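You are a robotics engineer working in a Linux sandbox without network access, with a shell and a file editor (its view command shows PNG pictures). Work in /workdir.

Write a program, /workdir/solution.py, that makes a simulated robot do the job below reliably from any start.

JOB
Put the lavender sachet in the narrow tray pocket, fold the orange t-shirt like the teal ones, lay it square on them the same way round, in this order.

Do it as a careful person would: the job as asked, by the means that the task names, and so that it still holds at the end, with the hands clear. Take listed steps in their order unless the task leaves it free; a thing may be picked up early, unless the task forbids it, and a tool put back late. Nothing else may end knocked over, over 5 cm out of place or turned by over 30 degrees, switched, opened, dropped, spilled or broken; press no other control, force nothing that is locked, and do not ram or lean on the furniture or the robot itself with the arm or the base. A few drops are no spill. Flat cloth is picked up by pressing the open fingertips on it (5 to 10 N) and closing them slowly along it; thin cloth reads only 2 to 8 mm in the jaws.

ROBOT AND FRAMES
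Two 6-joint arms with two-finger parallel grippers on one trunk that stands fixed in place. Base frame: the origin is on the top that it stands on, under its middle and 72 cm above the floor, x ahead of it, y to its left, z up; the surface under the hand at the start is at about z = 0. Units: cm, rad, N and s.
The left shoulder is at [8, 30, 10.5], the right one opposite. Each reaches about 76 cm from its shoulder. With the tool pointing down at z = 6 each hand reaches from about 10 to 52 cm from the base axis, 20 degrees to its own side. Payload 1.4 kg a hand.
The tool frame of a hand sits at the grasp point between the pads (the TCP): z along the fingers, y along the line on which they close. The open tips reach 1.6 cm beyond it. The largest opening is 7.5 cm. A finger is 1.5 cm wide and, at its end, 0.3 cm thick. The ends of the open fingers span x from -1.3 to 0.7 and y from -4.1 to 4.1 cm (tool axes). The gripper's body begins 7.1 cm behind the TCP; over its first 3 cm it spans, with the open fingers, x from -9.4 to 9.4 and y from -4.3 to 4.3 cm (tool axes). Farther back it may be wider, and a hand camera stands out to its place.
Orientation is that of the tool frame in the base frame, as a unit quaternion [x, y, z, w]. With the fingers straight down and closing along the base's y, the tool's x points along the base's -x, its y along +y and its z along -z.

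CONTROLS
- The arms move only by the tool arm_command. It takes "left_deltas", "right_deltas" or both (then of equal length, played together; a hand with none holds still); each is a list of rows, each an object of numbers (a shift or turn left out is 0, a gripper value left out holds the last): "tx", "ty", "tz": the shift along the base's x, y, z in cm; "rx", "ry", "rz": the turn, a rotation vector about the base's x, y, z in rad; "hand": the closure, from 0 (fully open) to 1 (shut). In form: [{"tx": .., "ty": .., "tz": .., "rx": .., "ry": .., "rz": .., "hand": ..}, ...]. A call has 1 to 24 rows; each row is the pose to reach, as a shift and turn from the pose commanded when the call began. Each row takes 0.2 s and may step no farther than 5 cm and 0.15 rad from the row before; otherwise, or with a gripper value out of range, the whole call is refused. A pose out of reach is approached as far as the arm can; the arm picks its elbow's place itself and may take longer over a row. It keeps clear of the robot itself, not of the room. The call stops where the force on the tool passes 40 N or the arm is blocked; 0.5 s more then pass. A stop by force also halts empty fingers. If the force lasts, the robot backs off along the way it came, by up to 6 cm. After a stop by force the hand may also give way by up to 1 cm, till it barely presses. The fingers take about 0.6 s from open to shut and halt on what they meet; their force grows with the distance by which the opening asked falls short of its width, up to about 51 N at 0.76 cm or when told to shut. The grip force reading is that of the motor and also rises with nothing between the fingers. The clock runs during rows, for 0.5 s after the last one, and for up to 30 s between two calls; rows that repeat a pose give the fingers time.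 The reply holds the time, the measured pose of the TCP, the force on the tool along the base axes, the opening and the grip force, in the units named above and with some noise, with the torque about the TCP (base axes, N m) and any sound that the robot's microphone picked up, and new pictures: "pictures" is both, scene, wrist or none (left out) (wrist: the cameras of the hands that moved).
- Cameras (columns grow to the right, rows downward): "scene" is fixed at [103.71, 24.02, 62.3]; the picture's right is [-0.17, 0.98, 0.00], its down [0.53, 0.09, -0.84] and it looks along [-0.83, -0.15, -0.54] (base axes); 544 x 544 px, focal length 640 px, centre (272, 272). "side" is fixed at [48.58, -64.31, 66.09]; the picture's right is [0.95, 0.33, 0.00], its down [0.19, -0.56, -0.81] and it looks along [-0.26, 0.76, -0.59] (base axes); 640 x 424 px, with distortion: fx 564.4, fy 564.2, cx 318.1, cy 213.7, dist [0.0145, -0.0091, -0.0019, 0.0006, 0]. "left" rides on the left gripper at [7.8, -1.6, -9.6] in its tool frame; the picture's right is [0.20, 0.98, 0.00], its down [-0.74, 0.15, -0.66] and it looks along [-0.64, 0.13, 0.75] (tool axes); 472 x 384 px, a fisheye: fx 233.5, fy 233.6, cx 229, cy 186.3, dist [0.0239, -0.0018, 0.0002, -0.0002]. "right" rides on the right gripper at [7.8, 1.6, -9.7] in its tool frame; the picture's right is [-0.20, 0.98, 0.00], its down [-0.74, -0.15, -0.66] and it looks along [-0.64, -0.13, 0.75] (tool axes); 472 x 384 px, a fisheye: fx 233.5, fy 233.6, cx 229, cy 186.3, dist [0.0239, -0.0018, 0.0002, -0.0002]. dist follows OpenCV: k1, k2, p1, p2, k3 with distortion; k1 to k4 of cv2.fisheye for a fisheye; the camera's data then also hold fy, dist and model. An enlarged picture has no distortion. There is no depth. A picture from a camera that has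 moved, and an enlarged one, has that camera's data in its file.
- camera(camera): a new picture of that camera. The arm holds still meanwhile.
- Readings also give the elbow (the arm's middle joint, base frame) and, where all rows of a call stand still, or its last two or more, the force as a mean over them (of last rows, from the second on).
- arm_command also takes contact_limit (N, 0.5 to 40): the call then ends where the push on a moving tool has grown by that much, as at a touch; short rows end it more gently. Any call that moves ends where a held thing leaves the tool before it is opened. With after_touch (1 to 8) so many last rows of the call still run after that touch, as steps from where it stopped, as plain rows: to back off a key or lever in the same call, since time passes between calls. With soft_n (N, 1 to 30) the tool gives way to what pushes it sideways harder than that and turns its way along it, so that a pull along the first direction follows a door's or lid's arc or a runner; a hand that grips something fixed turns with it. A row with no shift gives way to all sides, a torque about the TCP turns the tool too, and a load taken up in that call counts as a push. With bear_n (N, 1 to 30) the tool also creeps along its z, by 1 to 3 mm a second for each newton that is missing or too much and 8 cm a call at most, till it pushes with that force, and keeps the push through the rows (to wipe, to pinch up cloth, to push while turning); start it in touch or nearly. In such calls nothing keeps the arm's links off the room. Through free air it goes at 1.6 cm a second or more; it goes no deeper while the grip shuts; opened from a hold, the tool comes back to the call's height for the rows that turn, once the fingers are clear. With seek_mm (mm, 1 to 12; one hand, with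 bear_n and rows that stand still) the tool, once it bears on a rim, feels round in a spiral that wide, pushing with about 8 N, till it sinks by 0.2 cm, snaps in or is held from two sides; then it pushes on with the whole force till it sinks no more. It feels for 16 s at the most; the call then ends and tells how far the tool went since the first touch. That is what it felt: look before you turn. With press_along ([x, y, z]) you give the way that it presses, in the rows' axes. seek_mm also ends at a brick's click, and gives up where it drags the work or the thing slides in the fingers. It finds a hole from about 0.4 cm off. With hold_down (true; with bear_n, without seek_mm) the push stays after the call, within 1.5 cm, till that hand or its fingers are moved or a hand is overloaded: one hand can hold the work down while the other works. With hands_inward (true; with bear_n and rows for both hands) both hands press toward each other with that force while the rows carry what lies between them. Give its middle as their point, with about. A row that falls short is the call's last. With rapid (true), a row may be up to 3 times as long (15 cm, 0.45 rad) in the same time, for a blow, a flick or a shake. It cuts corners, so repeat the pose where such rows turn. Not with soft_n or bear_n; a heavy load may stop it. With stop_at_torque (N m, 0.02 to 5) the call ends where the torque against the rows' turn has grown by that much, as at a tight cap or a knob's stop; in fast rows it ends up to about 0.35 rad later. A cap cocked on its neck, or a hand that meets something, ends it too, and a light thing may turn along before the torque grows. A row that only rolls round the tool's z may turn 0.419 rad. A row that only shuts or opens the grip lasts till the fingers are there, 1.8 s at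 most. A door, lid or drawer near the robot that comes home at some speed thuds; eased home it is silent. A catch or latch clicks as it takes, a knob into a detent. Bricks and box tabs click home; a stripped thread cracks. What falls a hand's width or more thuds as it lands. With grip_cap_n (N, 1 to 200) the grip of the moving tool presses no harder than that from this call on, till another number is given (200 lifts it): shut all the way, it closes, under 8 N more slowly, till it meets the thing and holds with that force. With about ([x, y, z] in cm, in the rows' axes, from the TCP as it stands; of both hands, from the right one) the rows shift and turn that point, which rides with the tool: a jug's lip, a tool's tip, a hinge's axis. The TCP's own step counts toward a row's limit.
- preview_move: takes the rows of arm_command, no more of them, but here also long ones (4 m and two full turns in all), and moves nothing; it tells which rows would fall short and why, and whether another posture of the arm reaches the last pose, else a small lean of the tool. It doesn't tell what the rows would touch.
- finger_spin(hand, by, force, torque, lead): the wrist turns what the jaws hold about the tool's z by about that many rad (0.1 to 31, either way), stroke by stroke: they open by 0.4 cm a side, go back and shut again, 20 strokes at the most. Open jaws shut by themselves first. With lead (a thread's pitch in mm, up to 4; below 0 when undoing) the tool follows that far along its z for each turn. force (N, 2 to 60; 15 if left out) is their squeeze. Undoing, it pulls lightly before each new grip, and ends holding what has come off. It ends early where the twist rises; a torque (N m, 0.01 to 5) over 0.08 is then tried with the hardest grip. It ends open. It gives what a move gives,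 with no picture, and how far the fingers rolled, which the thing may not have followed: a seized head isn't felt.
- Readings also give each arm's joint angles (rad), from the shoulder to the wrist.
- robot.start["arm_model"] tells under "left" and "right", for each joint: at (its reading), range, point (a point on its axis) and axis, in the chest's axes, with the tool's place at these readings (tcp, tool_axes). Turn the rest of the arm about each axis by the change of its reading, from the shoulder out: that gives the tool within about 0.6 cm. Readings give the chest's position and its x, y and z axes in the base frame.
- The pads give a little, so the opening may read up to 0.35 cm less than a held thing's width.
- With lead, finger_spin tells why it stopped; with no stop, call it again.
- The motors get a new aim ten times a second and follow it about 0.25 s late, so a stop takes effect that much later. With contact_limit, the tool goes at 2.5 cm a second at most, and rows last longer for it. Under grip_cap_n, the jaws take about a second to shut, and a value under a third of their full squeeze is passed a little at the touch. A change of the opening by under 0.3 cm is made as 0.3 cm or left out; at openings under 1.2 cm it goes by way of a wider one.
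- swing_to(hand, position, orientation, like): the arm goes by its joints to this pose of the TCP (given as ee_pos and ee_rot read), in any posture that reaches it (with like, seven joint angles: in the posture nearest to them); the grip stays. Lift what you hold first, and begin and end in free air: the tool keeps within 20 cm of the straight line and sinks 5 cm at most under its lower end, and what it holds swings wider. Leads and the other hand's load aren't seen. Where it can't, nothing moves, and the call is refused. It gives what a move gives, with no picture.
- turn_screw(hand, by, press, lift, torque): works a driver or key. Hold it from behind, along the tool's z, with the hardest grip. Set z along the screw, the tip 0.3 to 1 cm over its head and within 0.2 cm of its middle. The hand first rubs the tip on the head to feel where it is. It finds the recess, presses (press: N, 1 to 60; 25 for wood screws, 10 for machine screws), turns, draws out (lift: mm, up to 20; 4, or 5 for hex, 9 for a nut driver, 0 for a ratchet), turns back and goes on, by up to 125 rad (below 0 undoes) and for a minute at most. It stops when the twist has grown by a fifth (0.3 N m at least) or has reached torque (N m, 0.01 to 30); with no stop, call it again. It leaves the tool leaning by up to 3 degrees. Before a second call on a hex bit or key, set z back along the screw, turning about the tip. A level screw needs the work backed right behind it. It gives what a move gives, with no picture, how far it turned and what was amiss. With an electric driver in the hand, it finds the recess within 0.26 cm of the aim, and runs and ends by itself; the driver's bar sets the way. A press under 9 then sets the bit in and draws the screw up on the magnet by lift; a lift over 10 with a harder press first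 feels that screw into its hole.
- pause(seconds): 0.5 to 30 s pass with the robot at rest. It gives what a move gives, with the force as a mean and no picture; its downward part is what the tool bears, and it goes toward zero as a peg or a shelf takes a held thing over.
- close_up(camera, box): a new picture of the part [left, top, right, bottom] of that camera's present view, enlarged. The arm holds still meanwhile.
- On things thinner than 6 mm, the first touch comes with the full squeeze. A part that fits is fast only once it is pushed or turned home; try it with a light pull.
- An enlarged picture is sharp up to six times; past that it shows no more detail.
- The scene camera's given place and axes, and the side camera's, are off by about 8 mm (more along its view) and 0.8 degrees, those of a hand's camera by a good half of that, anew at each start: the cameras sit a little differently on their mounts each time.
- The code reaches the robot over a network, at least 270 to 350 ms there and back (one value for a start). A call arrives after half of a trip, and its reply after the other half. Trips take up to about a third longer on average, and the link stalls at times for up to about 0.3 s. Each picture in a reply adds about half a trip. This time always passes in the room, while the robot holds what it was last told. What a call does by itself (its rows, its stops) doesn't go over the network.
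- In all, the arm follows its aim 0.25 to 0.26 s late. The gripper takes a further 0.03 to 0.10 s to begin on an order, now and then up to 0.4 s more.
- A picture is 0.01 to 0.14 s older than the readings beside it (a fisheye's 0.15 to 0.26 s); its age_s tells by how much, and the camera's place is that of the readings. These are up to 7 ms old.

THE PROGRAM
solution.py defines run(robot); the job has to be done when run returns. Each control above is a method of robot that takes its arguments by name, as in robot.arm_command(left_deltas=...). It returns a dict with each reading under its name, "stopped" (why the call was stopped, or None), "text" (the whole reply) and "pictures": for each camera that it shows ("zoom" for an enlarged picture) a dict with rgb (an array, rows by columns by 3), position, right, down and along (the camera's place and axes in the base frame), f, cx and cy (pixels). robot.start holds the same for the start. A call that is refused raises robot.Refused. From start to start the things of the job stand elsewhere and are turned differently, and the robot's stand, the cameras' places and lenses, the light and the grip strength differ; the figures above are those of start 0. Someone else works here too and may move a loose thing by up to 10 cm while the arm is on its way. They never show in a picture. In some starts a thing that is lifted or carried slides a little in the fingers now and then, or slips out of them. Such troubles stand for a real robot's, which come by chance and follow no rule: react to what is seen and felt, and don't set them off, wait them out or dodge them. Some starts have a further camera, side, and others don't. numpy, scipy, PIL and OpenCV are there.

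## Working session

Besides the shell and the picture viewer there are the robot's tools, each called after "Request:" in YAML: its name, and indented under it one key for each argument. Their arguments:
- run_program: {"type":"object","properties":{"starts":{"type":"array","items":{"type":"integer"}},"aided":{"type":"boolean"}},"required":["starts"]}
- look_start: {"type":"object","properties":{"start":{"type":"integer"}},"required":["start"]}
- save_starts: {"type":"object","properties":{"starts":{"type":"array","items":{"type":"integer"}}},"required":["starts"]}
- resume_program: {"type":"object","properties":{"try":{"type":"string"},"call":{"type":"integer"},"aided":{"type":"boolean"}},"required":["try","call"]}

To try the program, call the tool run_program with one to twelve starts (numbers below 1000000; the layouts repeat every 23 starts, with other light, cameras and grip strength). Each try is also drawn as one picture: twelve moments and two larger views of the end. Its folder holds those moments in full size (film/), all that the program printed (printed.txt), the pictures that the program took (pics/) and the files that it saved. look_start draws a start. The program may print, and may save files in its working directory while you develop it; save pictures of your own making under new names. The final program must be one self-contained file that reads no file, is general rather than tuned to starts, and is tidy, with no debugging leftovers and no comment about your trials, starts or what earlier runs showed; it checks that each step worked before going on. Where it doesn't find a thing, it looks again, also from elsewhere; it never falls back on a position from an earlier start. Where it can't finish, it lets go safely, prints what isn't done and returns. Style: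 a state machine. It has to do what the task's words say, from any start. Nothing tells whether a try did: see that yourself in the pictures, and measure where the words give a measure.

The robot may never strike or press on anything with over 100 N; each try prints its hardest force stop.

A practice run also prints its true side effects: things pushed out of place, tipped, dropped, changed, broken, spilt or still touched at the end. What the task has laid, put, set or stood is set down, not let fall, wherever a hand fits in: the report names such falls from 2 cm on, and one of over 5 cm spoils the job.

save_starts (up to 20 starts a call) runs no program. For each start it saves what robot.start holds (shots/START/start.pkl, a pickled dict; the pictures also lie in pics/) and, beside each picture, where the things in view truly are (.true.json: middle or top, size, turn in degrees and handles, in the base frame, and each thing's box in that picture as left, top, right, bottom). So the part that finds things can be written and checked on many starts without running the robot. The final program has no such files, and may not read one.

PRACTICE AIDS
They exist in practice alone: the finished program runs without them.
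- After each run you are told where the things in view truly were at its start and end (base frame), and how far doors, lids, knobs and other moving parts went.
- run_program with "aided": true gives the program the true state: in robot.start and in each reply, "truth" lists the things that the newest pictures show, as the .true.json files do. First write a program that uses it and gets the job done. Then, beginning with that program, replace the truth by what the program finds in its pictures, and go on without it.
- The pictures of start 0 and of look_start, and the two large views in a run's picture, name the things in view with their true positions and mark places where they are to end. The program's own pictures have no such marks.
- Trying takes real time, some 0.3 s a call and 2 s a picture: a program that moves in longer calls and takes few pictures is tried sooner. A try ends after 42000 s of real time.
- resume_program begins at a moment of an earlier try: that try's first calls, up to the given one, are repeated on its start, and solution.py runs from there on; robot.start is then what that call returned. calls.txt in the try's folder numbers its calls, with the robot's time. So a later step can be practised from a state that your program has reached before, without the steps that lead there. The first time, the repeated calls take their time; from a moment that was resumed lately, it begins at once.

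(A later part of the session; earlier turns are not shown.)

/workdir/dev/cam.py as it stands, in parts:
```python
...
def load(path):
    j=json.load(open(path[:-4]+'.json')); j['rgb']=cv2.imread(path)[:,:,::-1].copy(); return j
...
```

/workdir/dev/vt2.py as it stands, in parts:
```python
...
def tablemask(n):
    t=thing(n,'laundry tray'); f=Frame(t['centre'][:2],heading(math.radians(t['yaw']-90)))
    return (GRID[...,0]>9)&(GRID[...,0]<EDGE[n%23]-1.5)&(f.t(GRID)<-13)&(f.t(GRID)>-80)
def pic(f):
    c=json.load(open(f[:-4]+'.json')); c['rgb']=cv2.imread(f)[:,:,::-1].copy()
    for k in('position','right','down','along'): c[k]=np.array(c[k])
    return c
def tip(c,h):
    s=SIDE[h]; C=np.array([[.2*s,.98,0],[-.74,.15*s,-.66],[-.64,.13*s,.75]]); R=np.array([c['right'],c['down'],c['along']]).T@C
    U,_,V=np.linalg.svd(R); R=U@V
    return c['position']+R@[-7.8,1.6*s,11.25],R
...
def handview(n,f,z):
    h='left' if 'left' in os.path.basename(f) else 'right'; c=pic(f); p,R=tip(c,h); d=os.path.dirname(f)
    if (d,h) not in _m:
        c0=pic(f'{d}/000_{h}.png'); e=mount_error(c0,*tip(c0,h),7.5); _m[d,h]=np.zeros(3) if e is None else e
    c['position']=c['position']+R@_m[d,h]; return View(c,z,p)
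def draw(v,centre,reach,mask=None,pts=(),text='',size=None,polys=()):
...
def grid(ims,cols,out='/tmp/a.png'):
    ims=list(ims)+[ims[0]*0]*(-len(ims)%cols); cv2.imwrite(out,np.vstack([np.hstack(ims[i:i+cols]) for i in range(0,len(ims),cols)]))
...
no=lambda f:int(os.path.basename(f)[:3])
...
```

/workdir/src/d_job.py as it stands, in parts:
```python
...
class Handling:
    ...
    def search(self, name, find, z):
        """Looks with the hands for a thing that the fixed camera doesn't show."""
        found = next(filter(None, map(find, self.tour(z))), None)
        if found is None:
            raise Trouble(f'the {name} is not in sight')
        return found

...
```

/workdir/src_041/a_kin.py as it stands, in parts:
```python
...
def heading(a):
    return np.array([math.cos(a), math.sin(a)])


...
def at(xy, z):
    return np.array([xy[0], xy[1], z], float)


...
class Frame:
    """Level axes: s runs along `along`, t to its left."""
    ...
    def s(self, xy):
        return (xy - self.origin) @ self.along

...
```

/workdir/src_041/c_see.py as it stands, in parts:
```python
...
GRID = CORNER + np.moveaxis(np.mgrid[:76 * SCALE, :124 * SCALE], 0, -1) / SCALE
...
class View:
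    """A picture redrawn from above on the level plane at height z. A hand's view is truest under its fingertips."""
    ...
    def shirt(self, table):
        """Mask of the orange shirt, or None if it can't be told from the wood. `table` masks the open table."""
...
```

```bash
cd /workdir && cat tk.py; cat ftop.py; cat fend.py; cat zs2.py; cat dev/end041.txt
```

```text
exec(open('/workdir/dev/vt2.py').read())
rows=[]
for d in sorted(glob.glob('runs/037_*')+glob.glob('runs/038_*')+glob.glob('runs/040_*')):
    if not os.path.exists(d+'/log.txt'): continue
    L=open(d+'/log.txt').read().splitlines(); n=int(d.split('start')[1])
    try:
        i=max(k for k,l in enumerate(L) if l.startswith('STATE stack')); T=json.loads([l for l in L[:i] if l.startswith('TRUTH check_fold')][-1].split(' ',4)[4])
        fr=eval(L[i].split('frame')[1]); F=Frame(fr[:2],heading(math.radians(fr[2])))
        M=[l for l in L[i:] if l.startswith('[') and ' r cmd' in l and ' l cmd' in l]; g=[l for l in M if re.search(r'l cmd\[[^]]*, -0\.\d\]',l)][0]; k=M.index(g)
        at_=lambda l:[np.array(eval(x)) for x in re.findall(r'at(\[[^]]*\])',l)]; w=lambda l:[float(x) for x in re.findall(r' w([\d.]+)',l)]
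        G=np.mean(at_(g),0); R=[l for l in L if l.startswith('RESULT')][0]; s=eval(R.split(' s ')[1].split(' t ')[0])
        ex=eval([l for l in L[i:] if 'extents' in l][0].split('extents')[1]); c=np.sort(F.s(np.array(T['corners'])[:,:2])); oc=F.s(np.array(T['own_corners'])[:2,:2])
        lay=at_(M[k+3]); span=norm(at_(M[k+2])[0]-at_(M[k+2])[1])
        rows.append((round(s[4]-np.mean(sorted(s[:4])[:2]),1),f"{d[5:8]} {n} L{n%23:<2} {R.split()[1]:6} neck {s[4]:5} | grip-neck {F.s(G[:2])-F.s(np.array(T['neck'][:2])):.1f} neckz {T['neck'][2]} grip-hem {F.s(G[:2])-oc.mean():.1f} near {ex[0]} far {ex[1]} w {w(g)} span {span:.1f} layz {lay[0][2]} {lay[1][2]}"))
    except Exception as e: print(d,'skip',type(e).__name__)
for r in sorted(rows): print(*r)
"""ftop.py run: last left-hand picture from above, with mask and true pile outline (truth typed in from the run's reply)"""
exec(open('/workdir/dev/vt2.py').read())
run=sys.argv[1]; T=eval(open(f'/workdir/dev/end{run}.txt').read()); ims=[]; C=int(os.environ.get('C',400)); Z=6.3
for n in (list(map(int,sys.argv[2:])) or T):
    x,y,yaw,nx,ny=T[n]; d=f'runs/{run}_start{n}'; P=Frame([x,y],heading(math.radians(yaw-90)))
    f=sorted(glob.glob(d+'/pics/*_left.png'),key=no)[-1]
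    v=handview(n,f,Z); m=v.shirt(tablemask(n)|P.covers(GRID,(22.9,18.9),2.0)); neck=np.array([nx,ny])
    if m is not None:
        q=GRID[m]; e=np.array([*np.percentile(P.s(q),[.2,99.8]),*np.percentile(P.t(q),[.2,99.8])])
        print(n,os.path.basename(f),'beyond edges near/far/right/left',np.round(e*[-1,1,-1,1]-[11.45,11.45,9.45,9.45],1),'size',np.round([e[1]-e[0],e[3]-e[2]],1),'neck',np.round([P.s(neck),P.t(neck)],1))
    ims.append(draw(v,P.point(2.5),19,mask=None,size=C,text=str(n),polys=[(rect(P,(22.9,18.9)),(255,255,255))],pts=[(neck,(0,0,255))]))
grid(ims,int(os.environ.get('K',4)))
"""fend.py run starts: the last film frame, cropped around the teal/orange pile"""
import sys,glob,cv2,numpy as np
run=sys.argv[1]; ims=[]
for n in sys.argv[2:]:
    im=cv2.imread(sorted(glob.glob(f'runs/{run}_start{n}/film/11_*.png'))[0]); f0=cv2.imread(sorted(glob.glob(f'runs/{run}_start{n}/film/00_*.png'))[0])
    lab=cv2.cvtColor(f0,cv2.COLOR_BGR2Lab).astype(float); m=(lab[...,1]<128-14)&(lab[...,2]<128+8)
    k,l,s,c=cv2.connectedComponentsWithStats(m.astype(np.uint8)); i=1+s[1:,4].argmax(); x,y=c[i].astype(int); r=int(max(s[i,2],s[i,3])*.75)
    p=cv2.copyMakeBorder(im,200,200,200,200,0)[y+200-r:y+200+r,x+200-r:x+200+r]; p=cv2.resize(p,(400,400),interpolation=cv2.INTER_CUBIC); cv2.putText(p,n,(3,14),0,.5,(255,255,255),1); ims.append(p)
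ims+=[ims[0]*0]*(-len(ims)%4); cv2.imwrite('/tmp/a.png',np.vstack([np.hstack(ims[i:i+4]) for i in range(0,len(ims),4)]))
"""zs2.py run starts: the zoom before the half fold and the one after it"""
exec(open('/workdir/dev/vt2.py').read())
run=sys.argv[1]; ims=[]; C=int(os.environ.get('C',265))
for n in sys.argv[2:]:
    d=f'runs/{run}_start{n}'; fs=sorted(glob.glob(d+'/pics/*.png'),key=no)
    Z=[f for f in fs if 'zoom' in f and json.load(open(f[:-4]+'.json'))['position'][2]>40]
    if run=='040': Z=Z[:-4]
    for f in (Z[-3],Z[-1]):
        v=View(pic(f),1.0); m=v.shirt(tablemask(int(n))); c=GRID[m].mean(0) if m is not None and m.any() else np.array([35.,-5])
        ims.append(draw(v,c,24 if f==Z[-3] else 16,size=C,text=f'{n} {no(f)}'))
grid(ims,6)
{1012:(30.9,29.8,91,22.7,28.7),1013:(28.3,35.9,84,17.2,36.8),1014:(31.1,20.6,92,20.5,22.6),1015:(30.4,29.9,94,20.4,29.6),1016:(30.4,30.1,92,22.3,28.9),1017:(33.4,26.1,88,23.3,27.0),
1018:(30.0,30.0,90,18.9,29.3),1019:(31.1,20.8,89,20.5,17.4),1020:(30.3,29.8,92,19.2,29.5),1021:(30.8,18.8,90,24.6,18.5),1022:(33.5,25.1,88,21.8,25.5),1023:(29.5,29.5,89,19.5,29.6)}
```

```bash
cd /workdir && OMP_NUM_THREADS=1 python tk.py | cut -c1-190; OMP_NUM_THREADS=1 python ftop.py 041
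```

```text
runs/037_start452 skip IndexError
runs/040_start494 skip ValueError
-1.4 037 458 L21 end    neck  -9.1 | grip-neck 7.3 neckz 0.8 grip-hem 4.6 near -3.2 far 18.9 w [0.9, 0.7] span 10.0 layz 7.0 7.4
-1.3 038 462 L2  laid   neck -10.2 | grip-neck 9.0 neckz 0.2 grip-hem 3.5 near -4.7 far 17.7 w [0.85, 0.77] span 9.9 layz 7.2 7.4
-1.0 040 485 L2  patted neck -10.6 | grip-neck 8.6 neckz 0.2 grip-hem 3.1 near -4.7 far 19.2 w [0.88, 0.8] span 9.0 layz 6.9 7.3
-0.9 037 450 L13 end    neck -10.8 | grip-neck 8.8 neckz 0.2 grip-hem 4.1 near -4.5 far 17.9 w [0.74, 0.92] span 10.4 layz 7.3 8.5
-0.8 037 444 L7  end    neck -11.2 | grip-neck 8.6 neckz 0.2 grip-hem 2.8 near -3.2 far 19.1 w [0.9, 0.87] span 8.1 layz 7.2 7.5
-0.8 037 456 L19 end    neck -10.3 | grip-neck 8.3 neckz 0.2 grip-hem 4.6 near -3.0 far 18.5 w [0.84, 0.84] span 8.5 layz 7.4 9.0
-0.6 037 446 L9  end    neck -10.5 | grip-neck 9.0 neckz 0.2 grip-hem 3.6 near -4.0 far 18.4 w [0.84, 0.76] span 10.1 layz 7.5 7.4
-0.6 038 482 L22 laid   neck  -9.5 | grip-neck 8.6 neckz 0.2 grip-hem 3.6 near -3.7 far 18.1 w [0.9, 0.84] span 10.5 layz 6.8 7.3
-0.5 037 454 L17 end    neck -10.4 | grip-neck 8.6 neckz 0.2 grip-hem 3.6 near -3.4 far 18.8 w [0.75, 0.82] span 9.0 layz 7.4 7.8
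-0.5 038 466 L6  laid   neck -11.0 | grip-neck 8.0 neckz 0.2 grip-hem 3.6 near -3.3 far 18.3 w [0.87, 0.91] span 8.6 layz 7.2 7.4
-0.5 038 471 L11 laid   neck -10.1 | grip-neck 8.4 neckz 0.2 grip-hem 4.6 near -2.5 far 19.6 w [0.86, 0.79] span 9.3 layz 7.1 8.0
-0.5 040 491 L8  patted neck -10.4 | grip-neck 9.1 neckz 0.2 grip-hem 4.6 near -2.5 far 19.0 w [0.95, 0.75] span 10.2 layz 7.2 7.4
-0.4 037 442 L5  end    neck -10.4 | grip-neck 8.1 neckz 0.2 grip-hem 2.9 near -3.5 far 19.1 w [0.78, 0.74] span 10.1 layz 7.4 7.5
-0.4 038 468 L8  laid   neck  -9.6 | grip-neck 7.9 neckz 0.2 grip-hem 4.3 near -3.2 far 19.0 w [1.0, 0.85] span 9.4 layz 7.2 7.8
-0.4 038 474 L14 laid   neck -11.3 | grip-neck 8.5 neckz 0.2 grip-hem 2.2 near -4.7 far 18.6 w [0.83, 0.88] span 7.8 layz 7.3 7.6
-0.3 037 453 L16 end    neck  -9.8 | grip-neck 7.2 neckz 0.2 grip-hem 2.7 near -3.5 far 18.8 w [0.82, 0.72] span 8.3 layz 7.2 7.8
-0.3 038 463 L3  laid   neck  -9.7 | grip-neck 7.3 neckz 0.7 grip-hem 6.1 near -1.9 far 18.9 w [0.84, 0.78] span 9.4 layz 7.2 8.0
-0.3 038 470 L10 laid   neck -10.6 | grip-neck 8.8 neckz 0.2 grip-hem 5.0 near -2.6 far 18.7 w [0.71, 0.84] span 9.0 layz 7.1 8.1
-0.3 040 486 L3  patted neck -10.4 | grip-neck 8.1 neckz 0.2 grip-hem 4.6 near -1.9 far 19.8 w [0.76, 0.92] span 9.6 layz 7.3 7.9
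-0.3 040 488 L5  patted neck -10.5 | grip-neck 8.3 neckz 0.2 grip-hem 3.7 near -2.6 far 19.4 w [0.68, 0.9] span 9.4 layz 7.3 7.7
-0.2 037 455 L18 end    neck  -9.3 | grip-neck 8.0 neckz 0.2 grip-hem 2.7 near -3.7 far 18.1 w [0.84, 0.77] span 9.4 layz 7.2 7.7
-0.2 038 452 L15 laid   neck -10.0 | grip-neck 8.0 neckz 0.2 grip-hem 2.9 near -3.5 far 19.0 w [0.81, 0.87] span 5.8 layz 7.2 8.9
-0.2 040 489 L6  patted neck -11.0 | grip-neck 8.9 neckz 0.2 grip-hem 2.9 near -5.2 far 17.2 w [0.86, 0.8] span 7.7 layz 7.3 7.8
-0.1 038 472 L12 laid   neck -10.2 | grip-neck 8.3 neckz 0.2 grip-hem 5.2 near -2.3 far 19.2 w [0.78, 1.01] span 10.0 layz 7.4 8.2
-0.1 038 480 L20 laid   neck -10.0 | grip-neck 8.7 neckz 0.2 grip-hem 3.8 near -4.1 far 18.8 w [0.82, 0.63] span 9.5 layz 7.3 7.6
0.1 040 484 L1  patted neck -12.1 | grip-neck 8.0 neckz 0.2 grip-hem 2.5 near -3.5 far 18.6 w [0.78, 1.04] span 8.1 layz 7.3 7.9
0.1 040 493 L10 patted neck -11.4 | grip-neck 8.3 neckz 0.2 grip-hem 3.3 near -3.0 far 18.7 w [0.92, 0.86] span 8.3 layz 7.3 8.2
0.2 040 492 L9  patted neck -10.4 | grip-neck 8.8 neckz 0.2 grip-hem 3.8 near -4.2 far 18.2 w [0.85, 0.88] span 9.3 layz 7.2 7.4
0.3 037 438 L1  end    neck -11.1 | grip-neck 6.9 neckz 1.1 grip-hem 3.3 near -3.8 far 17.9 w [0.88, 0.71] span 8.3 layz 7.4 8.0
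0.4 037 437 L0  end    neck  -9.9 | grip-neck 8.1 neckz 0.2 grip-hem 4.0 near -4.1 far 18.1 w [0.7, 0.9] span 9.4 layz 7.4 7.4
1.0 040 490 L7  patted neck  -9.4 | grip-neck 8.6 neckz 0.2 grip-hem 3.3 near -2.5 far 19.5 w [0.78, 0.88] span 7.5 layz 7.4 7.6
1.3 038 464 L4  laid   neck  -8.6 | grip-neck 9.0 neckz 0.5 grip-hem 2.8 near -4.7 far 17.5 w [0.87, 0.88] span 9.9 layz 7.4 7.7
2.2 040 487 L4  patted neck  -8.6 | grip-neck 8.6 neckz 0.2 grip-hem 3.1 near -4.4 far 17.6 w [0.86, 0.9] span 8.9 layz 7.4 8.1
2.7 040 483 L0  patted neck  -7.9 | grip-neck 9.6 neckz 0.2 grip-hem 2.9 near -4.7 far 17.8 w [0.66, 0.84] span 9.8 layz 7.6 8.1
1012 128_left.png beyond edges near/far/right/left [ 1.1 -0.6 -0.4 -1.6] size [23.4 16.8] neck [-8.2 -1. ]
1013 126_left.png beyond edges near/far/right/left [ 0.9 -1.2 -0.6 -0. ] size [22.6 18.3] neck [-11.1  -0.3]
1014 127_left.png beyond edges near/far/right/left [-0.8  1.5  2.3 -0. ] size [23.5 21.2] neck [-10.5   2.4]
1015 126_left.png beyond edges near/far/right/left [-1.   0.6  0.3  0.8] size [22.6 20. ] neck [-10.    0.4]
1016 125_left.png beyond edges near/far/right/left [ 0.6 -1.4  0.3  0.4] size [22.1 19.5] neck [-8.1 -0.9]
1017 127_left.png beyond edges near/far/right/left [-0.6  1.7 -1.9  1.2] size [24.  18.1] neck [-10.1   0.5]
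1018 128_left.png beyond edges near/far/right/left [ 1.1 -1.6 -0.3 -0.5] size [22.4 18.2] neck [-11.1  -0.7]
1019 134_left.png beyond edges near/far/right/left [ 0.2 -0.8  1.3  0.2] size [22.3 20.4] neck [-10.5  -3.6]
1020 127_left.png beyond edges near/far/right/left [-0.8  0.2 -0.1 -0.1] size [22.3 18.7] neck [-11.1   0.1]
1021 128_left.png beyond edges near/far/right/left [-1.5  0.1 -0.1  0.3] size [21.6 19.2] neck [-6.2 -0.3]
1022 127_left.png beyond edges near/far/right/left [ 0.  -1.  -0.6 -0.2] size [21.9 18.1] neck [-11.7  -0. ]
1023 124_left.png beyond edges near/far/right/left [-0.2  0.6 -0.9  1.7] size [23.3 19.7] neck [-10.   -0.1]
```

View /tmp/a.png

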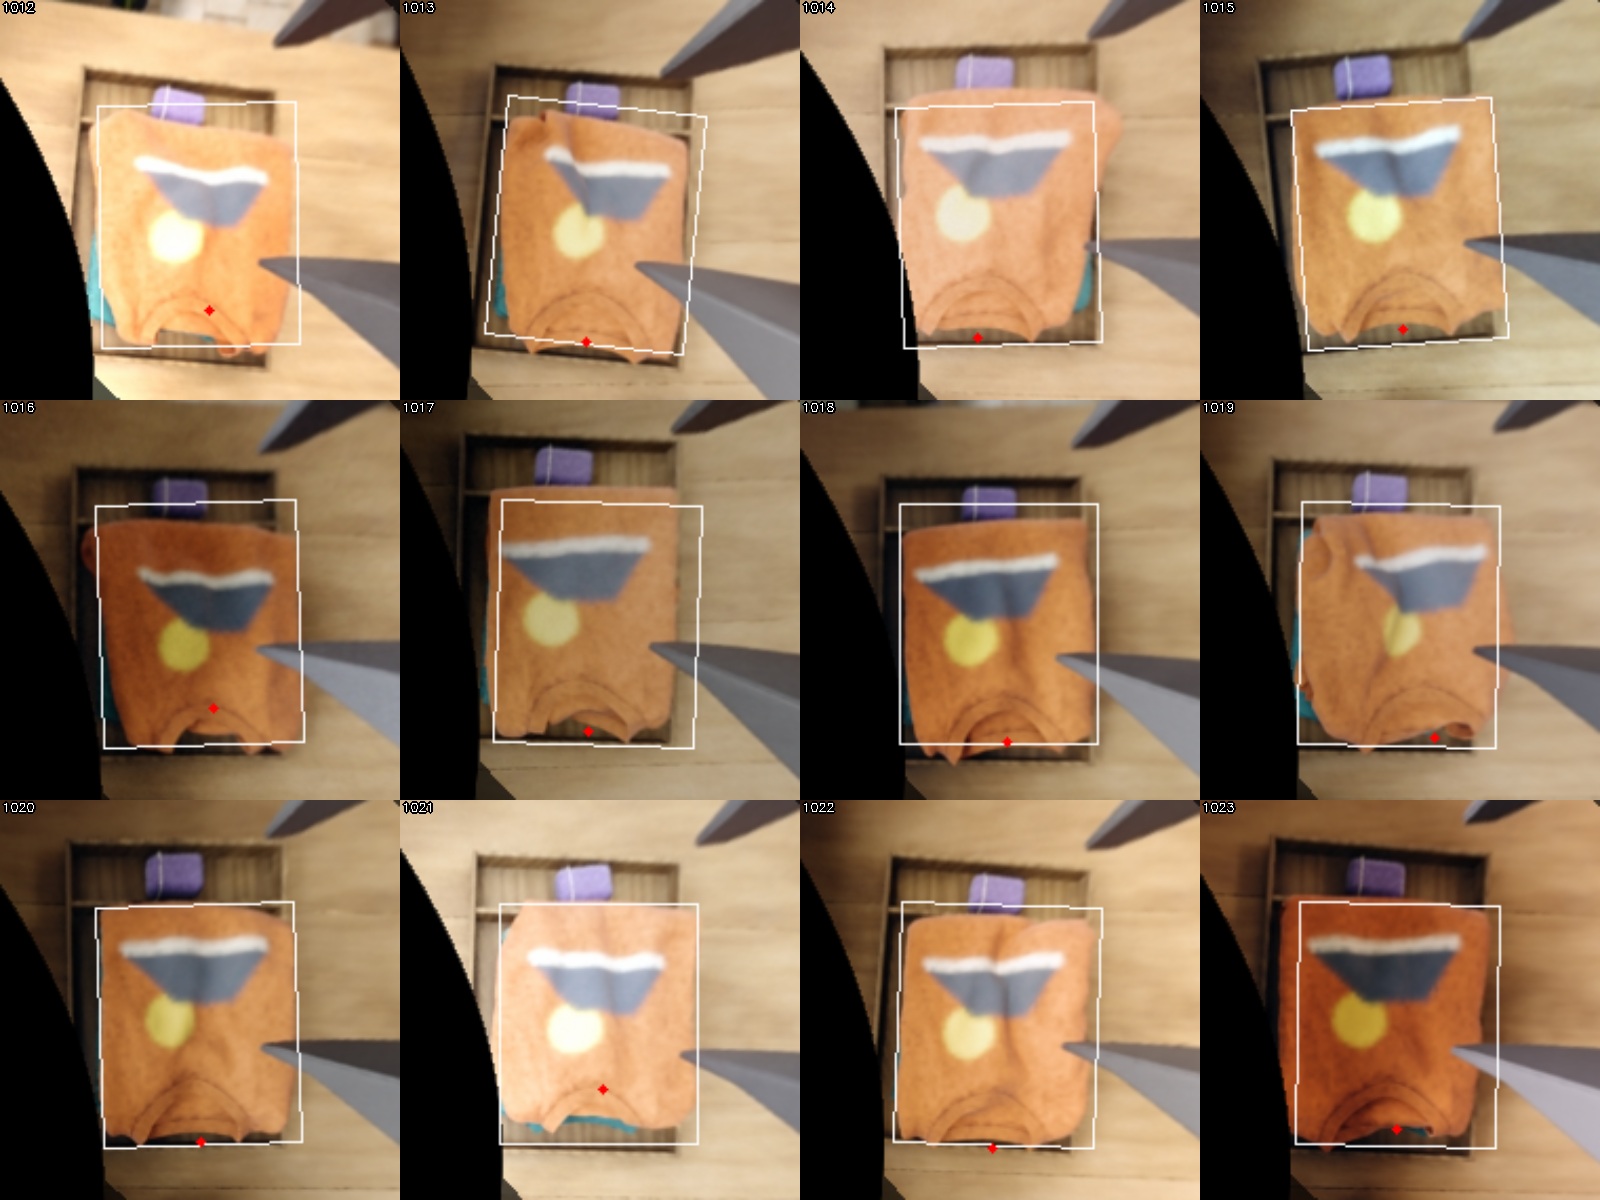

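```bash
cd /workdir && cat dev/v027.py; grep -n "STEEP\|PITCH" src_027/d_job.py src_028/d_job.py src_024/d_job.py; for s in 027 028 029 030 033; do echo == $s; grep -n "step(end" src_$s/d_job.py; done
```

```text
ORDER = [7, 2, 21, 114, 15, 19, 127, 0, 5, 10, 13, 16]
def variants(job, n):
    v = ORDER.index(n) if n in ORDER else n
    job.PITCH = (0.35, 0.6)[v % 2]
    job.STEEP = (1, 0)[v // 2 % 2]
    log('VARIANT pitch', job.PITCH, 'steep', job.STEEP)

def around(job, far): return [at(job.shirt.point(s, t), z) for s in (-6, far) for t in (-11, 11) for z in (0, 12)]
_move = Arms.move
def move(self, *steps, **k):
    job = DEV.get('job')
    _move(self, *steps, **k)
    if DEV.get('state') == 'fold_in_half' and len(steps) == 8:
        log('  LAND', *(f'{h[0]} {r1(self.aim[h][0])} {att(self.aim[h][1])}' for h in HANDS)); film(job, 'swing', around(job, 22))
Arms.move = move

_check_stack = Job.check_stack
def check_stack(self):
    _check_stack(self)
    box = [at(self.pile.point(s, t), z) for s in (-26, 5) for t in (-13, 13) for z in (0, 8)]
    film(self, 'end', box, self.eyes.fixed); self.arms.move({'left': To(at(self.pile.point(-10), 15), tool(angle(self.pile.along) - 1.3), WIDE_OPEN)}, look=True)
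    t, s, t0 = true('teal'), true('orange'), DEV['teal0']; f = Frame(t['centre'][:2], heading(math.radians(t['yaw'] - 90))); q = np.array(s['corners'] + [s['neck']])[:, :2]
    log('RESULT end', 's', r1(f.s(q)), 't', r1(f.t(q)), 'top', s['top_z'], 'teal', r1(np.array(t['centre']) - t0['centre'])[:2], round(t['yaw'] - t0['yaw']))
Job.check_stack = check_stack
DEV['retrace'] = ('check_stack',)
LIMIT = 340
src_027/d_job.py:506:    OVERHANG, INNER, RELEASE, LEAN, ARC, PITCH, STEEP = 5.9, 3.6, 2.0, 0.1, 12.5, 0.35, 1
src_027/d_job.py:605:                   step(end, hang - 5.5, top + 0.7 * hang), *((step(end, 3.5, top + 7, 1, self.PITCH), step(end, 0.9, top + 4.8, 2, self.PITCH)) if self.STEEP else
src_027/d_job.py:606:                   (step(end, 5, top + 6.3, 1, self.PITCH), step(end, 2.4, top + 4, 2, self.PITCH))), step(end, 0, top + self.RELEASE, 5, 0.35), stride=2.8)
src_028/d_job.py:510:    OVERHANG, INNER, RELEASE, LEAN, ARC, PITCH = 5.9, 3.6, 2.0, 0.1, 6.0, 0.6
src_028/d_job.py:634:                   step(end, hang - 5.5, top + 0.7 * hang), step(end, 5, top + 6.3, 1, self.PITCH), step(end, 2.4, top + 4, 2, self.PITCH),
src_024/d_job.py:498:    LANDING, HELD, INNER, RELEASE, LEAN, MODE, ARC, PITCH = -0.7, 4.5, 3.6, 2.0, 0.1, 0, 11.5, 0.0
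src_024/d_job.py:597:                   step(end, hang - 5.5, top + 0.7 * hang, 1, yaw), step(end, 5, top + 6.3, 1, yaw, self.PITCH),
src_024/d_job.py:598:                   step(end, self.DRAW, low + 2, 2, yaw, self.PITCH), stride=2.8)
src_024/d_job.py:603:            self.carry(step(end, s, low + 1.2 * s, 3, yaw, self.PITCH))
== 027
604:        self.carry(step(start, hang - 5, top + hang + 1.2), step(end, hang - 4.5, top + hang + 1.2), step(end, hang - 4.5, top + hang - 0.3, 3),
605:                   step(end, hang - 5.5, top + 0.7 * hang), *((step(end, 3.5, top + 7, 1, self.PITCH), step(end, 0.9, top + 4.8, 2, self.PITCH)) if self.STEEP else
606:                   (step(end, 5, top + 6.3, 1, self.PITCH), step(end, 2.4, top + 4, 2, self.PITCH))), step(end, 0, top + self.RELEASE, 5, 0.35), stride=2.8)
== 028
633:        self.carry(step(start, hang - 5, top + hang + 1.2), step(end, hang - 4.5, top + hang + 1.2), step(end, hang - 4.5, top + hang - 0.3, 3),
634:                   step(end, hang - 5.5, top + 0.7 * hang), step(end, 5, top + 6.3, 1, self.PITCH), step(end, 2.4, top + 4, 2, self.PITCH),
635:                   step(end, 0, top + self.RELEASE, 5, 0.35), stride=2.8)
== 029
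641:        self.carry(step(start, hang - 5, top + hang + 1.2), step(end, hang - 4.5, top + hang + 1.2), step(end, hang - 4.5, top + hang - 0.3, 3),
642:                   step(end, hang - 5.5, top + 0.7 * hang), step(end, 5, top + 6.3, 1, self.PITCH), step(end, 2.4, top + 4, 2, self.PITCH),
643:                   step(end, 0, top + self.RELEASE, 5, 0.35), stride=2.8)
== 030
667:        self.carry(step(start, hang - 5, top + hang + 1.2), step(end, hang - 4.5, top + hang + 1.2), stride=3.2)
668:        self.carry(step(end, hang - 4.5, top + hang - 0.3, 2), step(end, hang - 5.5, top + 0.7 * hang), step(end, 5, top + 6.3, 1, self.PITCH),
669:                   step(end, 2.4, top + 4, 2, self.PITCH), step(end, 0, top + self.RELEASE, 5, 0.35), stride=2.8)
== 033
703:        self.carry(step(start, hang - 5, top + hang + 1.2), step(end, hang - 4.5, top + hang + 1.2), stride=3.2)
704:        self.carry(step(end, hang - 4.5, top + hang - 0.3, 2), step(end, hang - 5.5, top + 0.7 * hang), step(end, 5, top + 6.3, 1, self.PITCH),
705:                   step(end, 2.4, top + 4, 2, self.PITCH), step(end, 0, top + self.RELEASE, 5, 0.35), stride=2.8)
```

```bash
cd /workdir && cat src/b_arms.py; cat dev/v040.py
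```

```text
# ---------------------------------------------------------------- motion

# One hand's goal in a step: what is None stays as it is, and the step takes at least `rows` rows.
To = namedtuple('To', 'p R jaws rows', defaults=(None, None, None, 1))
WIDE_OPEN, STRIDE, MOST_ROWS = 7.5, 4.7, 24


class Arms:
    """Moves the fingertips along straight lines, turning the hands where they must to stay clear."""

    def __init__(self, robot):
        self.robot, self.reading, self.space = robot, dict(robot.start, pictures=dict(robot.start['pictures'])), Space()
        self.aim = {hand: self.pose(hand) for hand in HANDS}
        self.jaws = {hand: self.width(hand) for hand in HANDS}

    def pose(self, hand):
        R = Rotation.from_quat(self.reading[hand + '_ee_rot']).as_matrix()
        return np.array(self.reading[hand + '_ee_pos'], float) + TIP * R[:, 2], R

    def width(self, hand):
        return self.reading[hand + '_grip_width']

    def choose(self, wishes):
        resting = [spheres(hand, *self.aim[hand]) for hand in HANDS if hand not in wishes]
        return self.space.choose(wishes, *resting)

    def move(self, *steps, stride=STRIDE, look=False, **options):
        """Plays steps, each a dict of hand -> To; with `look`, the hands come to rest and take pictures."""
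        rows = self.plan(steps, stride)
        if look:
            rows = {hand: poses + poses[-1:] * 2 for hand, poses in rows.items()}
        done, count = 0, max(map(len, rows.values()))
        while done < count:
            part = {hand: poses[done:done + MOST_ROWS] for hand, poses in rows.items()}
            try:
                self.send(part, options | ({'pictures': 'wrist'} if look and done + MOST_ROWS >= count else {}))
                done += MOST_ROWS
            except Interrupted:
                distances = sum(norm(np.array([row[0] for row in poses]) - self.aim[hand][0]) for hand, poses in part.items())
                done += max(distances.argmin(), 1)

    def plan(self, steps, stride=STRIDE):
        hands = [hand for hand in HANDS if any(hand in step for step in steps)]
        rows = {hand: [(*self.aim[hand], self.jaws[hand])] for hand in hands}
        for step in steps:
            start = {hand: To(*rows[hand][-1]) for hand in hands}
            goal = {hand: To(*(a if b is None else b for a, b in zip(start[hand], step.get(hand, To())))) for hand in hands}
            ends = {hand: (np.array([goal[hand].p], float), np.array([goal[hand].R])) for hand in hands}
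            self.make_feasible(ends, 0.02)
            shift = {hand: ends[hand][0][0] - start[hand].p for hand in hands}
            spin = {hand: turn_between(start[hand].R, ends[hand][1][0]) for hand in hands}
            n = math.ceil(max(max(goal[hand].rows, norm(shift[hand]) / stride, norm(spin[hand]) / 0.14) for hand in hands))
            f = np.arange(1, n + 1)[:, None] / n
            line = {hand: (start[hand].p + f * shift[hand], turn(f * spin[hand]) @ start[hand].R) for hand in hands}
            self.make_feasible(line, 0.0)
            for hand in hands:
                rows[hand] += zip(*line[hand], start[hand].jaws + f[:, 0] * (goal[hand].jaws - start[hand].jaws))
        return self.subdivided(rows)

    def make_feasible(self, poses, margin):
        """Turns the hands in rows of poses as far as needed; the arm that reaches less far gives way."""
        order = sorted(poses, key=lambda hand: -norm(poses[hand][0][-1, :2] - BASE[hand]))
        second = OTHER[order[0]]
        other = spheres(second, *poses.get(second, self.aim[second]))
        if second in poses:
            other[:, SHOULDER.stop - 1:, 2] = 1000.0
        for hand in order:
            ps, Rs = poses[hand]
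            for i in np.nonzero(~self.space.allows(hand, ps, Rs, margin, other))[0]:
                Rs[i] = self.space.fit(hand, ps[i], Rs[i], margin, other[i] if other.ndim == 3 else other)
            other = spheres(hand, ps, Rs)

    @staticmethod
    def subdivided(rows):
        """Splits rows that turn farther than the robot accepts."""
        out = {hand: [] for hand in rows}
        for i in range(1, max(map(len, rows.values()))):
            spin = {hand: turn_between(poses[i - 1][1], poses[i][1]) for hand, poses in rows.items()}
            n = max(1, *(math.ceil(norm(v) / 0.148) for v in spin.values()))
            for hand, poses in rows.items():
                (p0, R0, jaws0), (p1, _, jaws1) = poses[i - 1:i + 1]
                for f in np.arange(1, n + 1) / n:
                    out[hand].append((p0 + f * (p1 - p0), turn(f * spin[hand]) @ R0, jaws0 + f * (jaws1 - jaws0)))
        return out

    def send(self, rows, options):
        deltas = {}
        for hand, poses in rows.items():
            p0, R0 = self.aim[hand]
            values = [(*(p - p0 - TIP * (R - R0)[:, 2]), *turn_between(R0, R), np.clip(1 - jaws / WIDE_OPEN, 0, 1))
                      for p, R, jaws in poses]
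            deltas[hand + '_deltas'] = [dict(zip(('tx', 'ty', 'tz', 'rx', 'ry', 'rz', 'hand'), map(float, v))) for v in values]
        try:
            reply = self.robot.arm_command(**deltas, **options)
            fault = reply['stopped'] or ('a hand fell short' if 'out of reach' in reply['text'] else None)
        except self.robot.Refused as refusal:
            reply, fault = self.robot.pause(seconds=0.5), str(refusal)
        self.reading.update(reply, pictures=dict(reply.get('pictures') or {}))
        for hand, poses in rows.items():
            if fault:
                gripping = self.jaws[hand] == poses[-1][2] == 0 or self.width(hand) < 1.2
                self.aim[hand], self.jaws[hand] = self.pose(hand), 0.0 if gripping else self.width(hand)
            else:
                self.aim[hand], self.jaws[hand] = poses[-1][:2], poses[-1][2]
        if fault:
            raise (Slipped if 'left the tool' in fault else Interrupted if 'broke the call off' in fault else Trouble)(fault)

def report(tag):
    t, s, t0 = true('teal'), true('orange'), DEV['teal0']; f = Frame(t['centre'][:2], heading(math.radians(t['yaw'] - 90))); q = np.array(s.get('corners', s.get('own_corners', [[0, 0, 0]])) + [s.get('neck', [0, 0, 0])])[:, :2]
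    log('RESULT', tag, 's', r1(f.s(q)), 't', r1(f.t(q)), 'top', s.get('top_z'), 'cz', s['centre'][2], 'teal', r1(np.array(t['centre']) - t0['centre'])[:2], round(t['yaw'] - t0['yaw']))
def top(job, tag, zoom=True):
    m = job.pile_middle; DEV['tag'] = tag
    job.arms.move({'left': To(at(m.point(0, 2.5), 20), tool(angle(m.along) - 1.5), WIDE_OPEN)}, look=True); DEV['tag'] = None
    if zoom: film(job, tag, [at(m.point(a, b), z) for a in (-15, 15) for b in (-13, 13) for z in (2, 11)], job.eyes.fixed)
    try: report(tag)
    except Exception as e: log('no report', e)

def smooth(self):
    self.park(); m = self.pile_middle
    self.pat(m, PATS, PILE[2] + 0.5); top(self, 'patted')
    for side in (1, -1): self.nudge(m, (9.0, 6.0), side * PILE[1] / 2, PILE[2] + 1.0)
    top(self, 'gentle')
    self.pat(m, ((7.5, -5.0), (4.0, -5.5), (4.0, 5.5), (7.5, 5.0)), PILE[2] + 0.5); top(self, 'repat')
    self.pat(m, ((0.5, 5.5), (-3.0, 5.5), (-7.0, 5.5), (-7.0, -5.5), (-3.0, -5.5), (0.5, -5.5)), PILE[2] + 0.5); top(self, 'near')
    return self.check_stack
Job.smooth = smooth
DEV['retrace'] = ('smooth',)
LIMIT = 420
```

```bash
cd /workdir && cat > tk2.py <<'E'
exec(open('/workdir/dev/vt2.py').read())
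rows=[]
for d in sorted(sum((glob.glob(f'runs/{r}_*') for r in sys.argv[1:]),[])):
    if not os.path.exists(d+'/log.txt'): continue
    L=open(d+'/log.txt').read().splitlines(); n=int(d.split('start')[1])
    try:
        i=max(k for k,l in enumerate(L) if l.startswith('STATE stack')); Tl=[l for l in L[:i] if l.startswith('TRUTH')][-1]; T=json.loads(Tl[Tl.index('{'):])
        fr=eval(L[i].split('frame')[1]); F=Frame(fr[:2],heading(math.radians(fr[2])))
        M=[l for l in L[i:] if l.startswith('[') and ' r cmd' in l and ' l cmd' in l]; g=[l for l in M if re.search(r'l cmd\[[^]]*, -0\.\d\]',l)][0]; k=M.index(g)
        at_=lambda l:[np.array(eval(x)) for x in re.findall(r'at(\[[^]]*\])',l)]
        G=np.mean(at_(g),0); R=[l for l in L if l.startswith('RESULT')][0]; s=eval(R.split(' s ')[1].split(' t ')[0])
        oc=F.s(np.array(T['own_corners'])[:2,:2]); V=[l for l in L if l.startswith('VARIANT')]
        rows.append((round(F.s(G[:2])-F.s(np.array(T['neck'][:2])),1),f"{d[5:8]} {n} L{n%23:<2} tuck {s[4]-np.mean(sorted(s[:4])[:2]):5.1f} neck {s[4]:5} near {np.mean(sorted(s[:4])[:2]):.1f} far {np.mean(sorted(s[:4])[2:]):.1f} neckz {T['neck'][2]} grip-hem {F.s(G[:2])-oc.mean():.1f} {V[0] if V else ''}"))
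    except Exception as e: print(d,'skip',type(e).__name__)
for r in sorted(rows): print(*r)
E
OMP_NUM_THREADS=1 python tk2.py 027; echo; OMP_NUM_THREADS=1 python tk2.py 028 029 030 031 032 033 036| cut -c1-150
```

```text
runs/027_start19 skip IndexError
6.4 027 7 L7  tuck  -1.3 neck  -9.4 near -8.1 far 11.3 neckz 0.2 grip-hem 1.7 VARIANT pitch 0.35 steep 1
7.0 027 2 L2  tuck  -1.2 neck -11.2 near -9.9 far 8.2 neckz 0.2 grip-hem 1.9 VARIANT pitch 0.6 steep 1
7.1 027 10 L10 tuck  -0.6 neck -11.4 near -10.8 far 9.8 neckz 0.2 grip-hem 1.7 VARIANT pitch 0.6 steep 1
7.1 027 15 L15 tuck  -0.8 neck -10.2 near -9.4 far 8.4 neckz 0.4 grip-hem 3.7 VARIANT pitch 0.35 steep 1
7.1 027 5 L5  tuck  -0.8 neck  -9.6 near -8.8 far 10.2 neckz 0.2 grip-hem 2.9 VARIANT pitch 0.35 steep 1
7.2 027 127 L12 tuck  -0.4 neck  -9.8 near -9.4 far 10.3 neckz 0.2 grip-hem 2.0 VARIANT pitch 0.35 steep 0
7.3 027 0 L0  tuck  -0.9 neck -10.3 near -9.4 far 10.5 neckz 0.2 grip-hem 2.4 VARIANT pitch 0.6 steep 0
7.6 027 114 L22 tuck  -0.6 neck  -9.9 near -9.3 far 10.5 neckz 0.2 grip-hem 2.5 VARIANT pitch 0.6 steep 0
7.7 027 16 L16 tuck  -0.2 neck -10.1 near -9.9 far 9.8 neckz 0.2 grip-hem 2.8 VARIANT pitch 0.6 steep 0
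8.1 027 13 L13 tuck  -0.4 neck  -9.6 near -9.2 far 11.2 neckz 0.2 grip-hem 2.6 VARIANT pitch 0.35 steep 0
10.2 027 21 L21 tuck   3.0 neck  -2.8 near -5.8 far 11.2 neckz 0.2 grip-hem 2.6 VARIANT pitch 0.35 steep 0

runs/028_start1 skip IndexError
runs/029_start21 skip IndexError
runs/029_start7 skip IndexError
runs/029_start9 skip ValueError
runs/030_start299 skip ValueError
runs/031_start325 skip IndexError
runs/032_start363 skip ValueError
runs/032_start367 skip ValueError
runs/033_start378 skip ValueError
runs/036_start415 skip ValueError
runs/036_start421 skip ValueError
runs/036_start423 skip ValueError
runs/036_start427 skip ValueError
runs/036_start429 skip ValueError
runs/036_start430 skip ValueError
runs/036_start431 skip ValueError
runs/036_start432 skip ValueError
runs/036_start433 skip ValueError
runs/036_start435 skip ValueError
4.3 033 372 L4  tuck  -0.6 neck -10.2 near -9.6 far 10.7 neckz 4.9 grip-hem 2.9 VARIANT tip 15.4 lift 8.5
4.8 033 374 L6  tuck  -1.9 neck -11.1 near -9.2 far 8.9 neckz 2.8 grip-hem 1.9 VARIANT tip 16.3 lift 5.5
5.8 033 382 L14 tuck  -0.2 neck  -8.4 near -8.2 far 10.6 neckz 4.2 grip-hem 3.4 VARIANT tip 14.5 lift 5.0
6.0 028 16 L16 tuck   0.2 neck  -4.9 near -5.2 far 8.1 neckz 0.6 grip-hem 5.3 VARIANT arc 7.0 redo True
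6.1 028 19 L19 tuck   0.2 neck  -8.1 near -8.3 far 10.1 neckz 0.9 grip-hem 5.0 VARIANT arc 7.0 redo False
6.3 029 19 L19 tuck  -0.4 neck  -9.3 near -8.9 far 9.8 neckz 0.3 grip-hem 3.9 VARIANT arc 9.0 z 2.5
6.4 029 12 L12 tuck   0.4 neck  -9.1 near -9.5 far 9.8 neckz 0.2 grip-hem 3.9 VARIANT arc 11.0 z 2.5
6.5 028 5 L5  tuck  -1.1 neck  -7.6 near -6.5 far 9.9 neckz 1.5 grip-hem 7.0 VARIANT arc 4.5 redo False
6.6 028 9 L9  tuck  -0.6 neck  -7.6 near -7.0 far 12.2 neckz 0.2 grip-hem 3.3 VARIANT arc 4.5 redo False
6.7 033 388 L20 tuck  -1.9 neck -10.8 near -8.9 far 9.2 neckz 4.7 grip-hem 2.6 VARIANT tip 15.4 lift 8.5
6.8 029 11 L11 tuck   0.5 neck  -8.1 near -8.6 far 10.1 neckz 1.0 grip-hem 5.1 VARIANT arc 9.0 z 2.5
6.9 028 18 L18 tuck   0.2 neck  -9.3 near -9.5 far 10.4 neckz 0.7 grip-hem 5.1 VARIANT arc 4.5 redo True
7.0 028 7 L7  tuck  -0.8 neck  -7.8 near -7.0 far 10.1 neckz 2.0 grip-hem 7.6 VARIANT arc 4.5 redo False
7.0 029 1 L1  tuck  -0.7 neck  -9.6 near -8.9 far 9.4 neckz 0.2 grip-hem 4.3 VARIANT arc 11.0 z 1.9
7.0 029 5 L5  tuck   0.3 neck  -9.4 near -9.8 far 9.9 neckz 0.4 grip-hem 5.3 VARIANT arc 9.0 z 2.5
7.1 030 318 L19 tuck  -1.3 neck  -9.1 near -7.8 far 10.1 neckz 1.3 grip-hem 5.6 VARIANT over 7.3 arc 12.5
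7.2 028 0 L0  tuck  -1.1 neck -10.3 near -9.2 far 9.4 neckz 0.2 grip-hem 3.5 VARIANT arc 7.0 redo False
7.3 029 13 L13 tuck   0.0 neck  -8.7 near -8.7 far 10.8 neckz 0.6 grip-hem 5.0 VARIANT arc 11.0 z 1.9
7.4 028 15 L15 tuck  -1.7 neck  -7.5 near -5.8 far 8.3 neckz 1.8 grip-hem 7.6 VARIANT arc 4.5 redo True
7.4 033 373 L5  tuck  -2.1 neck -10.5 near -8.4 far 10.4 neckz 0.4 grip-hem 3.0 VARIANT tip 14.5 lift 5.0
7.5 028 2 L2  tuck  -0.8 neck -10.0 near -9.2 far 8.3 neckz 0.8 grip-hem 5.3 VARIANT arc 7.0 redo False
7.5 031 328 L6  tuck   0.4 neck -10.7 near -11.1 far 9.7 neckz 0.2 grip-hem 3.5 VARIANT out 0.55 arc 19.0
7.5 033 385 L17 tuck   0.8 neck -10.4 near -11.2 far 9.7 neckz 0.2 grip-hem 4.1 VARIANT tip 16.3 lift 5.5
7.6 031 339 L17 tuck  -0.1 neck  -9.4 near -9.3 far 9.7 neckz 0.5 grip-hem 5.3 VARIANT out 0.15 arc 19.0
7.7 028 114 L22 tuck   0.2 neck  -9.4 near -9.6 far 10.6 neckz 0.2 grip-hem 4.5 VARIANT arc 7.0 redo False
7.7 028 21 L21 tuck  -0.3 neck  -8.9 near -8.6 far 9.6 neckz 0.6 grip-hem 6.2 VARIANT arc 4.5 redo False
7.7 029 18 L18 tuck   0.0 neck  -9.1 near -9.1 far 10.1 neckz 1.6 grip-hem 5.7 VARIANT arc 9.0 z 1.9
7.7 029 2 L2  tuck   0.4 neck -10.3 near -10.8 far 9.5 neckz 0.2 grip-hem 2.8 VARIANT arc 11.0 z 2.5
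7.8 033 371 L3  tuck  -0.3 neck -10.1 near -9.8 far 11.7 neckz 0.2 grip-hem 4.0 VARIANT tip 16.3 lift 5.5
7.9 031 326 L4  tuck   1.0 neck  -8.2 near -9.2 far 11.0 neckz 0.3 grip-hem 4.3 VARIANT out 0.15 arc 19.0
7.9 031 336 L14 tuck   1.0 neck  -9.3 near -10.3 far 9.9 neckz 0.4 grip-hem 5.7 VARIANT out 0.55 arc 15.0
8.0 030 301 L2  tuck  -1.0 neck  -9.1 near -8.1 far 10.1 neckz 0.5 grip-hem 6.8 VARIANT over 7.3 arc 10.5
8.0 030 314 L15 tuck   0.2 neck  -9.0 near -9.2 far 9.6 neckz 0.9 grip-hem 5.0 VARIANT over 7.3 arc 12.5
8.2 030 312 L13 tuck   0.3 neck  -9.4 near -9.7 far 8.6 neckz 0.9 grip-hem 6.1 VARIANT over 8.3 arc 10.5
8.2 031 332 L10 tuck  -0.2 neck -10.4 near -10.2 far 9.6 neckz 0.2 grip-hem 5.4 VARIANT out 0.15 arc 19.0
8.2 031 333 L11 tuck  -0.4 neck -10.1 near -9.7 far 9.9 neckz 0.3 grip-hem 3.2 VARIANT out 0.15 arc 15.0
8.3 030 315 L16 tuck   0.4 neck  -9.2 near -9.6 far 10.2 neckz 0.2 grip-hem 5.0 VARIANT over 8.3 arc 12.5
8.3 031 322 L0  tuck   0.6 neck -10.3 near -10.9 far 8.8 neckz 0.2 grip-hem 4.2 VARIANT out 0.55 arc 19.0
8.4 029 0 L0  tuck  -1.1 neck  -9.9 near -8.8 far 10.6 neckz 0.2 grip-hem 3.4 VARIANT arc 9.0 z 1.9
8.4 033 379 L11 tuck   0.2 neck -11.0 near -11.2 far 8.1 neckz 0.2 grip-hem 3.4 VARIANT tip 16.3 lift 5.5
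8.5 030 321 L22 tuck  -1.0 neck -10.4 near -9.4 far 10.3 neckz 0.2 grip-hem 4.7 VARIANT over 7.3 arc 12.5
8.5 031 334 L12 tuck   0.1 neck  -9.3 near -9.4 far 10.2 neckz 0.2 grip-hem 5.1 VARIANT out 0.55 arc 19.0
8.5 036 416 L2  tuck  -0.3 neck -10.7 near -10.4 far 9.1 neckz 0.2 grip-hem 2.5 
8.5 036 436 L22 tuck  -0.2 neck  -9.5 near -9.2 far 10.9 neckz 0.2 grip-hem 4.3 
8.6 033 368 L0  tuck   0.4 neck -10.0 near -10.4 far 8.9 neckz 0.7 grip-hem 1.7 VARIANT tip 14.5 lift 5.0
8.7 030 308 L9  tuck   1.0 neck  -9.1 near -10.1 far 9.4 neckz 0.2 grip-hem 3.0 VARIANT over 8.3 arc 12.5
8.7 031 327 L5  tuck  -0.2 neck -10.5 near -10.2 far 9.9 neckz 0.2 grip-hem 3.9 VARIANT out 0.15 arc 15.0
8.7 033 380 L12 tuck  -0.9 neck -10.2 near -9.3 far 8.9 neckz 0.2 grip-hem 1.4 VARIANT tip 15.4 lift 8.5
8.8 031 330 L8  tuck  -0.6 neck -10.0 near -9.4 far 9.4 neckz 0.2 grip-hem 5.6 VARIANT out 0.55 arc 15.0
9.0 030 300 L1  tuck  -0.0 neck  -9.6 near -9.6 far 8.2 neckz 0.3 grip-hem 5.8 VARIANT over 8.3 arc 10.5
9.1 032 361 L16 tuck   1.9 neck  -7.4 near -9.3 far 10.8 neckz 0.2 grip-hem 2.5 
9.2 030 306 L7  tuck  -0.6 neck -10.8 near -10.2 far 8.9 neckz 0.2 grip-hem 3.6 VARIANT over 7.3 arc 10.5
9.3 032 360 L15 tuck   0.1 neck  -8.7 near -8.8 far 10.8 neckz 0.2 grip-hem 2.7 
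9.4 030 317 L18 tuck  -0.3 neck -10.1 near -9.8 far 9.5 neckz 0.2 grip-hem 5.2 VARIANT over 8.3 arc 12.5
9.4 030 320 L21 tuck   0.8 neck  -8.3 near -9.1 far 9.6 neckz 0.2 grip-hem 5.4 VARIANT over 8.3 arc 10.5
9.4 032 364 L19 tuck   2.0 neck  -8.2 near -10.2 far 10.8 neckz 0.2 grip-hem 3.2 
9.8 033 376 L8  tuck  -1.6 neck -10.0 near -8.4 far 9.4 neckz 0.4 grip-hem 2.6 VARIANT tip 15.4 lift 8.5
9.9 031 342 L20 tuck   0.6 neck  -9.6 near -10.2 far 8.7 neckz 0.8 grip-hem 6.1 VARIANT out 0.15 arc 15.0
9.9 032 346 L1  tuck  -1.0 neck -10.4 near -9.4 far 10.7 neckz 0.2 grip-hem 2.8 
10.4 032 345 L0  tuck   2.5 neck  -8.3 near -10.8 far 10.2 neckz 0.2 grip-hem 0.9 
10.4 032 347 L2  tuck  -0.8 neck -11.0 near -10.2 far 10.3 neckz 0.2 grip-hem 1.7 
10.5 032 366 L21 tuck   1.4 neck  -8.2 near -9.6 far 10.8 neckz 0.2 grip-hem 1.4 
10.7 032 352 L7  tuck   2.5 neck  -7.0 near -9.5 far 11.1 neckz 0.2 grip-hem 2.3 
10.8 032 358 L13 tuck  -0.5 neck  -9.1 near -8.6 far 10.4 neckz 0.2 grip-hem 3.2 
11.5 032 354 L9  tuck   2.2 neck  -5.0 near -7.2 far 12.0 neckz 0.2 grip-hem 2.2 
```

```bash
cd /workdir && cat > gv.py <<'E'
"""gv.py run starts: zoom after the half fold, and both wrist views before the gather"""
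exec(open('/workdir/dev/vt2.py').read())
run=sys.argv[1]; ims=[]; C=int(os.environ.get('C',265))
for n in map(int,sys.argv[2:]):
    d=f'runs/{run}_start{n}'; fs=sorted(glob.glob(d+'/pics/*.png'),key=no); nos=[no(f) for f in fs]
    Z=[f for f in fs if 'zoom' in f and json.load(open(f[:-4]+'.json'))['position'][2]>40]
    both=[f for f in fs if nos.count(no(f))==2 and no(f)>90][-2:]
    z=[f for f in Z if no(f)<no(both[0])][-1]
    tips=[tip(pic(f),'left' if 'left' in os.path.basename(f) else 'right')[0] for f in both]; mid=np.mean(tips,0)[:2]
    ims.append(draw(View(pic(z),1.0),mid+[5,0],16,size=C,text=f'{n} {no(z)}',pts=[(p,(0,0,255)) for p in tips]))
    out=[]
    for f,p in zip(both,tips):
        v=handview(n,f,.8); m=v.shirt(tablemask(n)); q=GRID[m]
        out.append(round(mid[0]-np.percentile(q[:,0],.3),1))
        ims.append(draw(v,mid,16,size=C,text=os.path.basename(f),pts=[(p,(0,0,255)) for p in tips]))
    print(n,np.round(mid,1),'grip to near',out)
grid(ims,6)
E
OMP_NUM_THREADS=1 python gv.py 041 1012 1016 1021 1013 1015 1018 1020 1022
```

```text
1012 [26.4 -3.6] grip to near [np.float64(8.6), np.float64(9.0)]
1016 [26.5 -3.8] grip to near [np.float64(8.7), np.float64(9.3)]
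1021 [ 26.5 -13.8] grip to near [np.float64(9.5), np.float64(8.9)]
1013 [26.8  0.7] grip to near [np.float64(9.2), np.float64(8.5)]
1015 [28. -3.] grip to near [np.float64(8.6), np.float64(8.6)]
1018 [26.6 -4.6] grip to near [np.float64(8.4), np.float64(8.2)]
1020 [28.1 -3.8] grip to near [np.float64(8.5), np.float64(8.9)]
1022 [26.8 -8.4] grip to near [np.float64(8.0), np.float64(9.0)]
```

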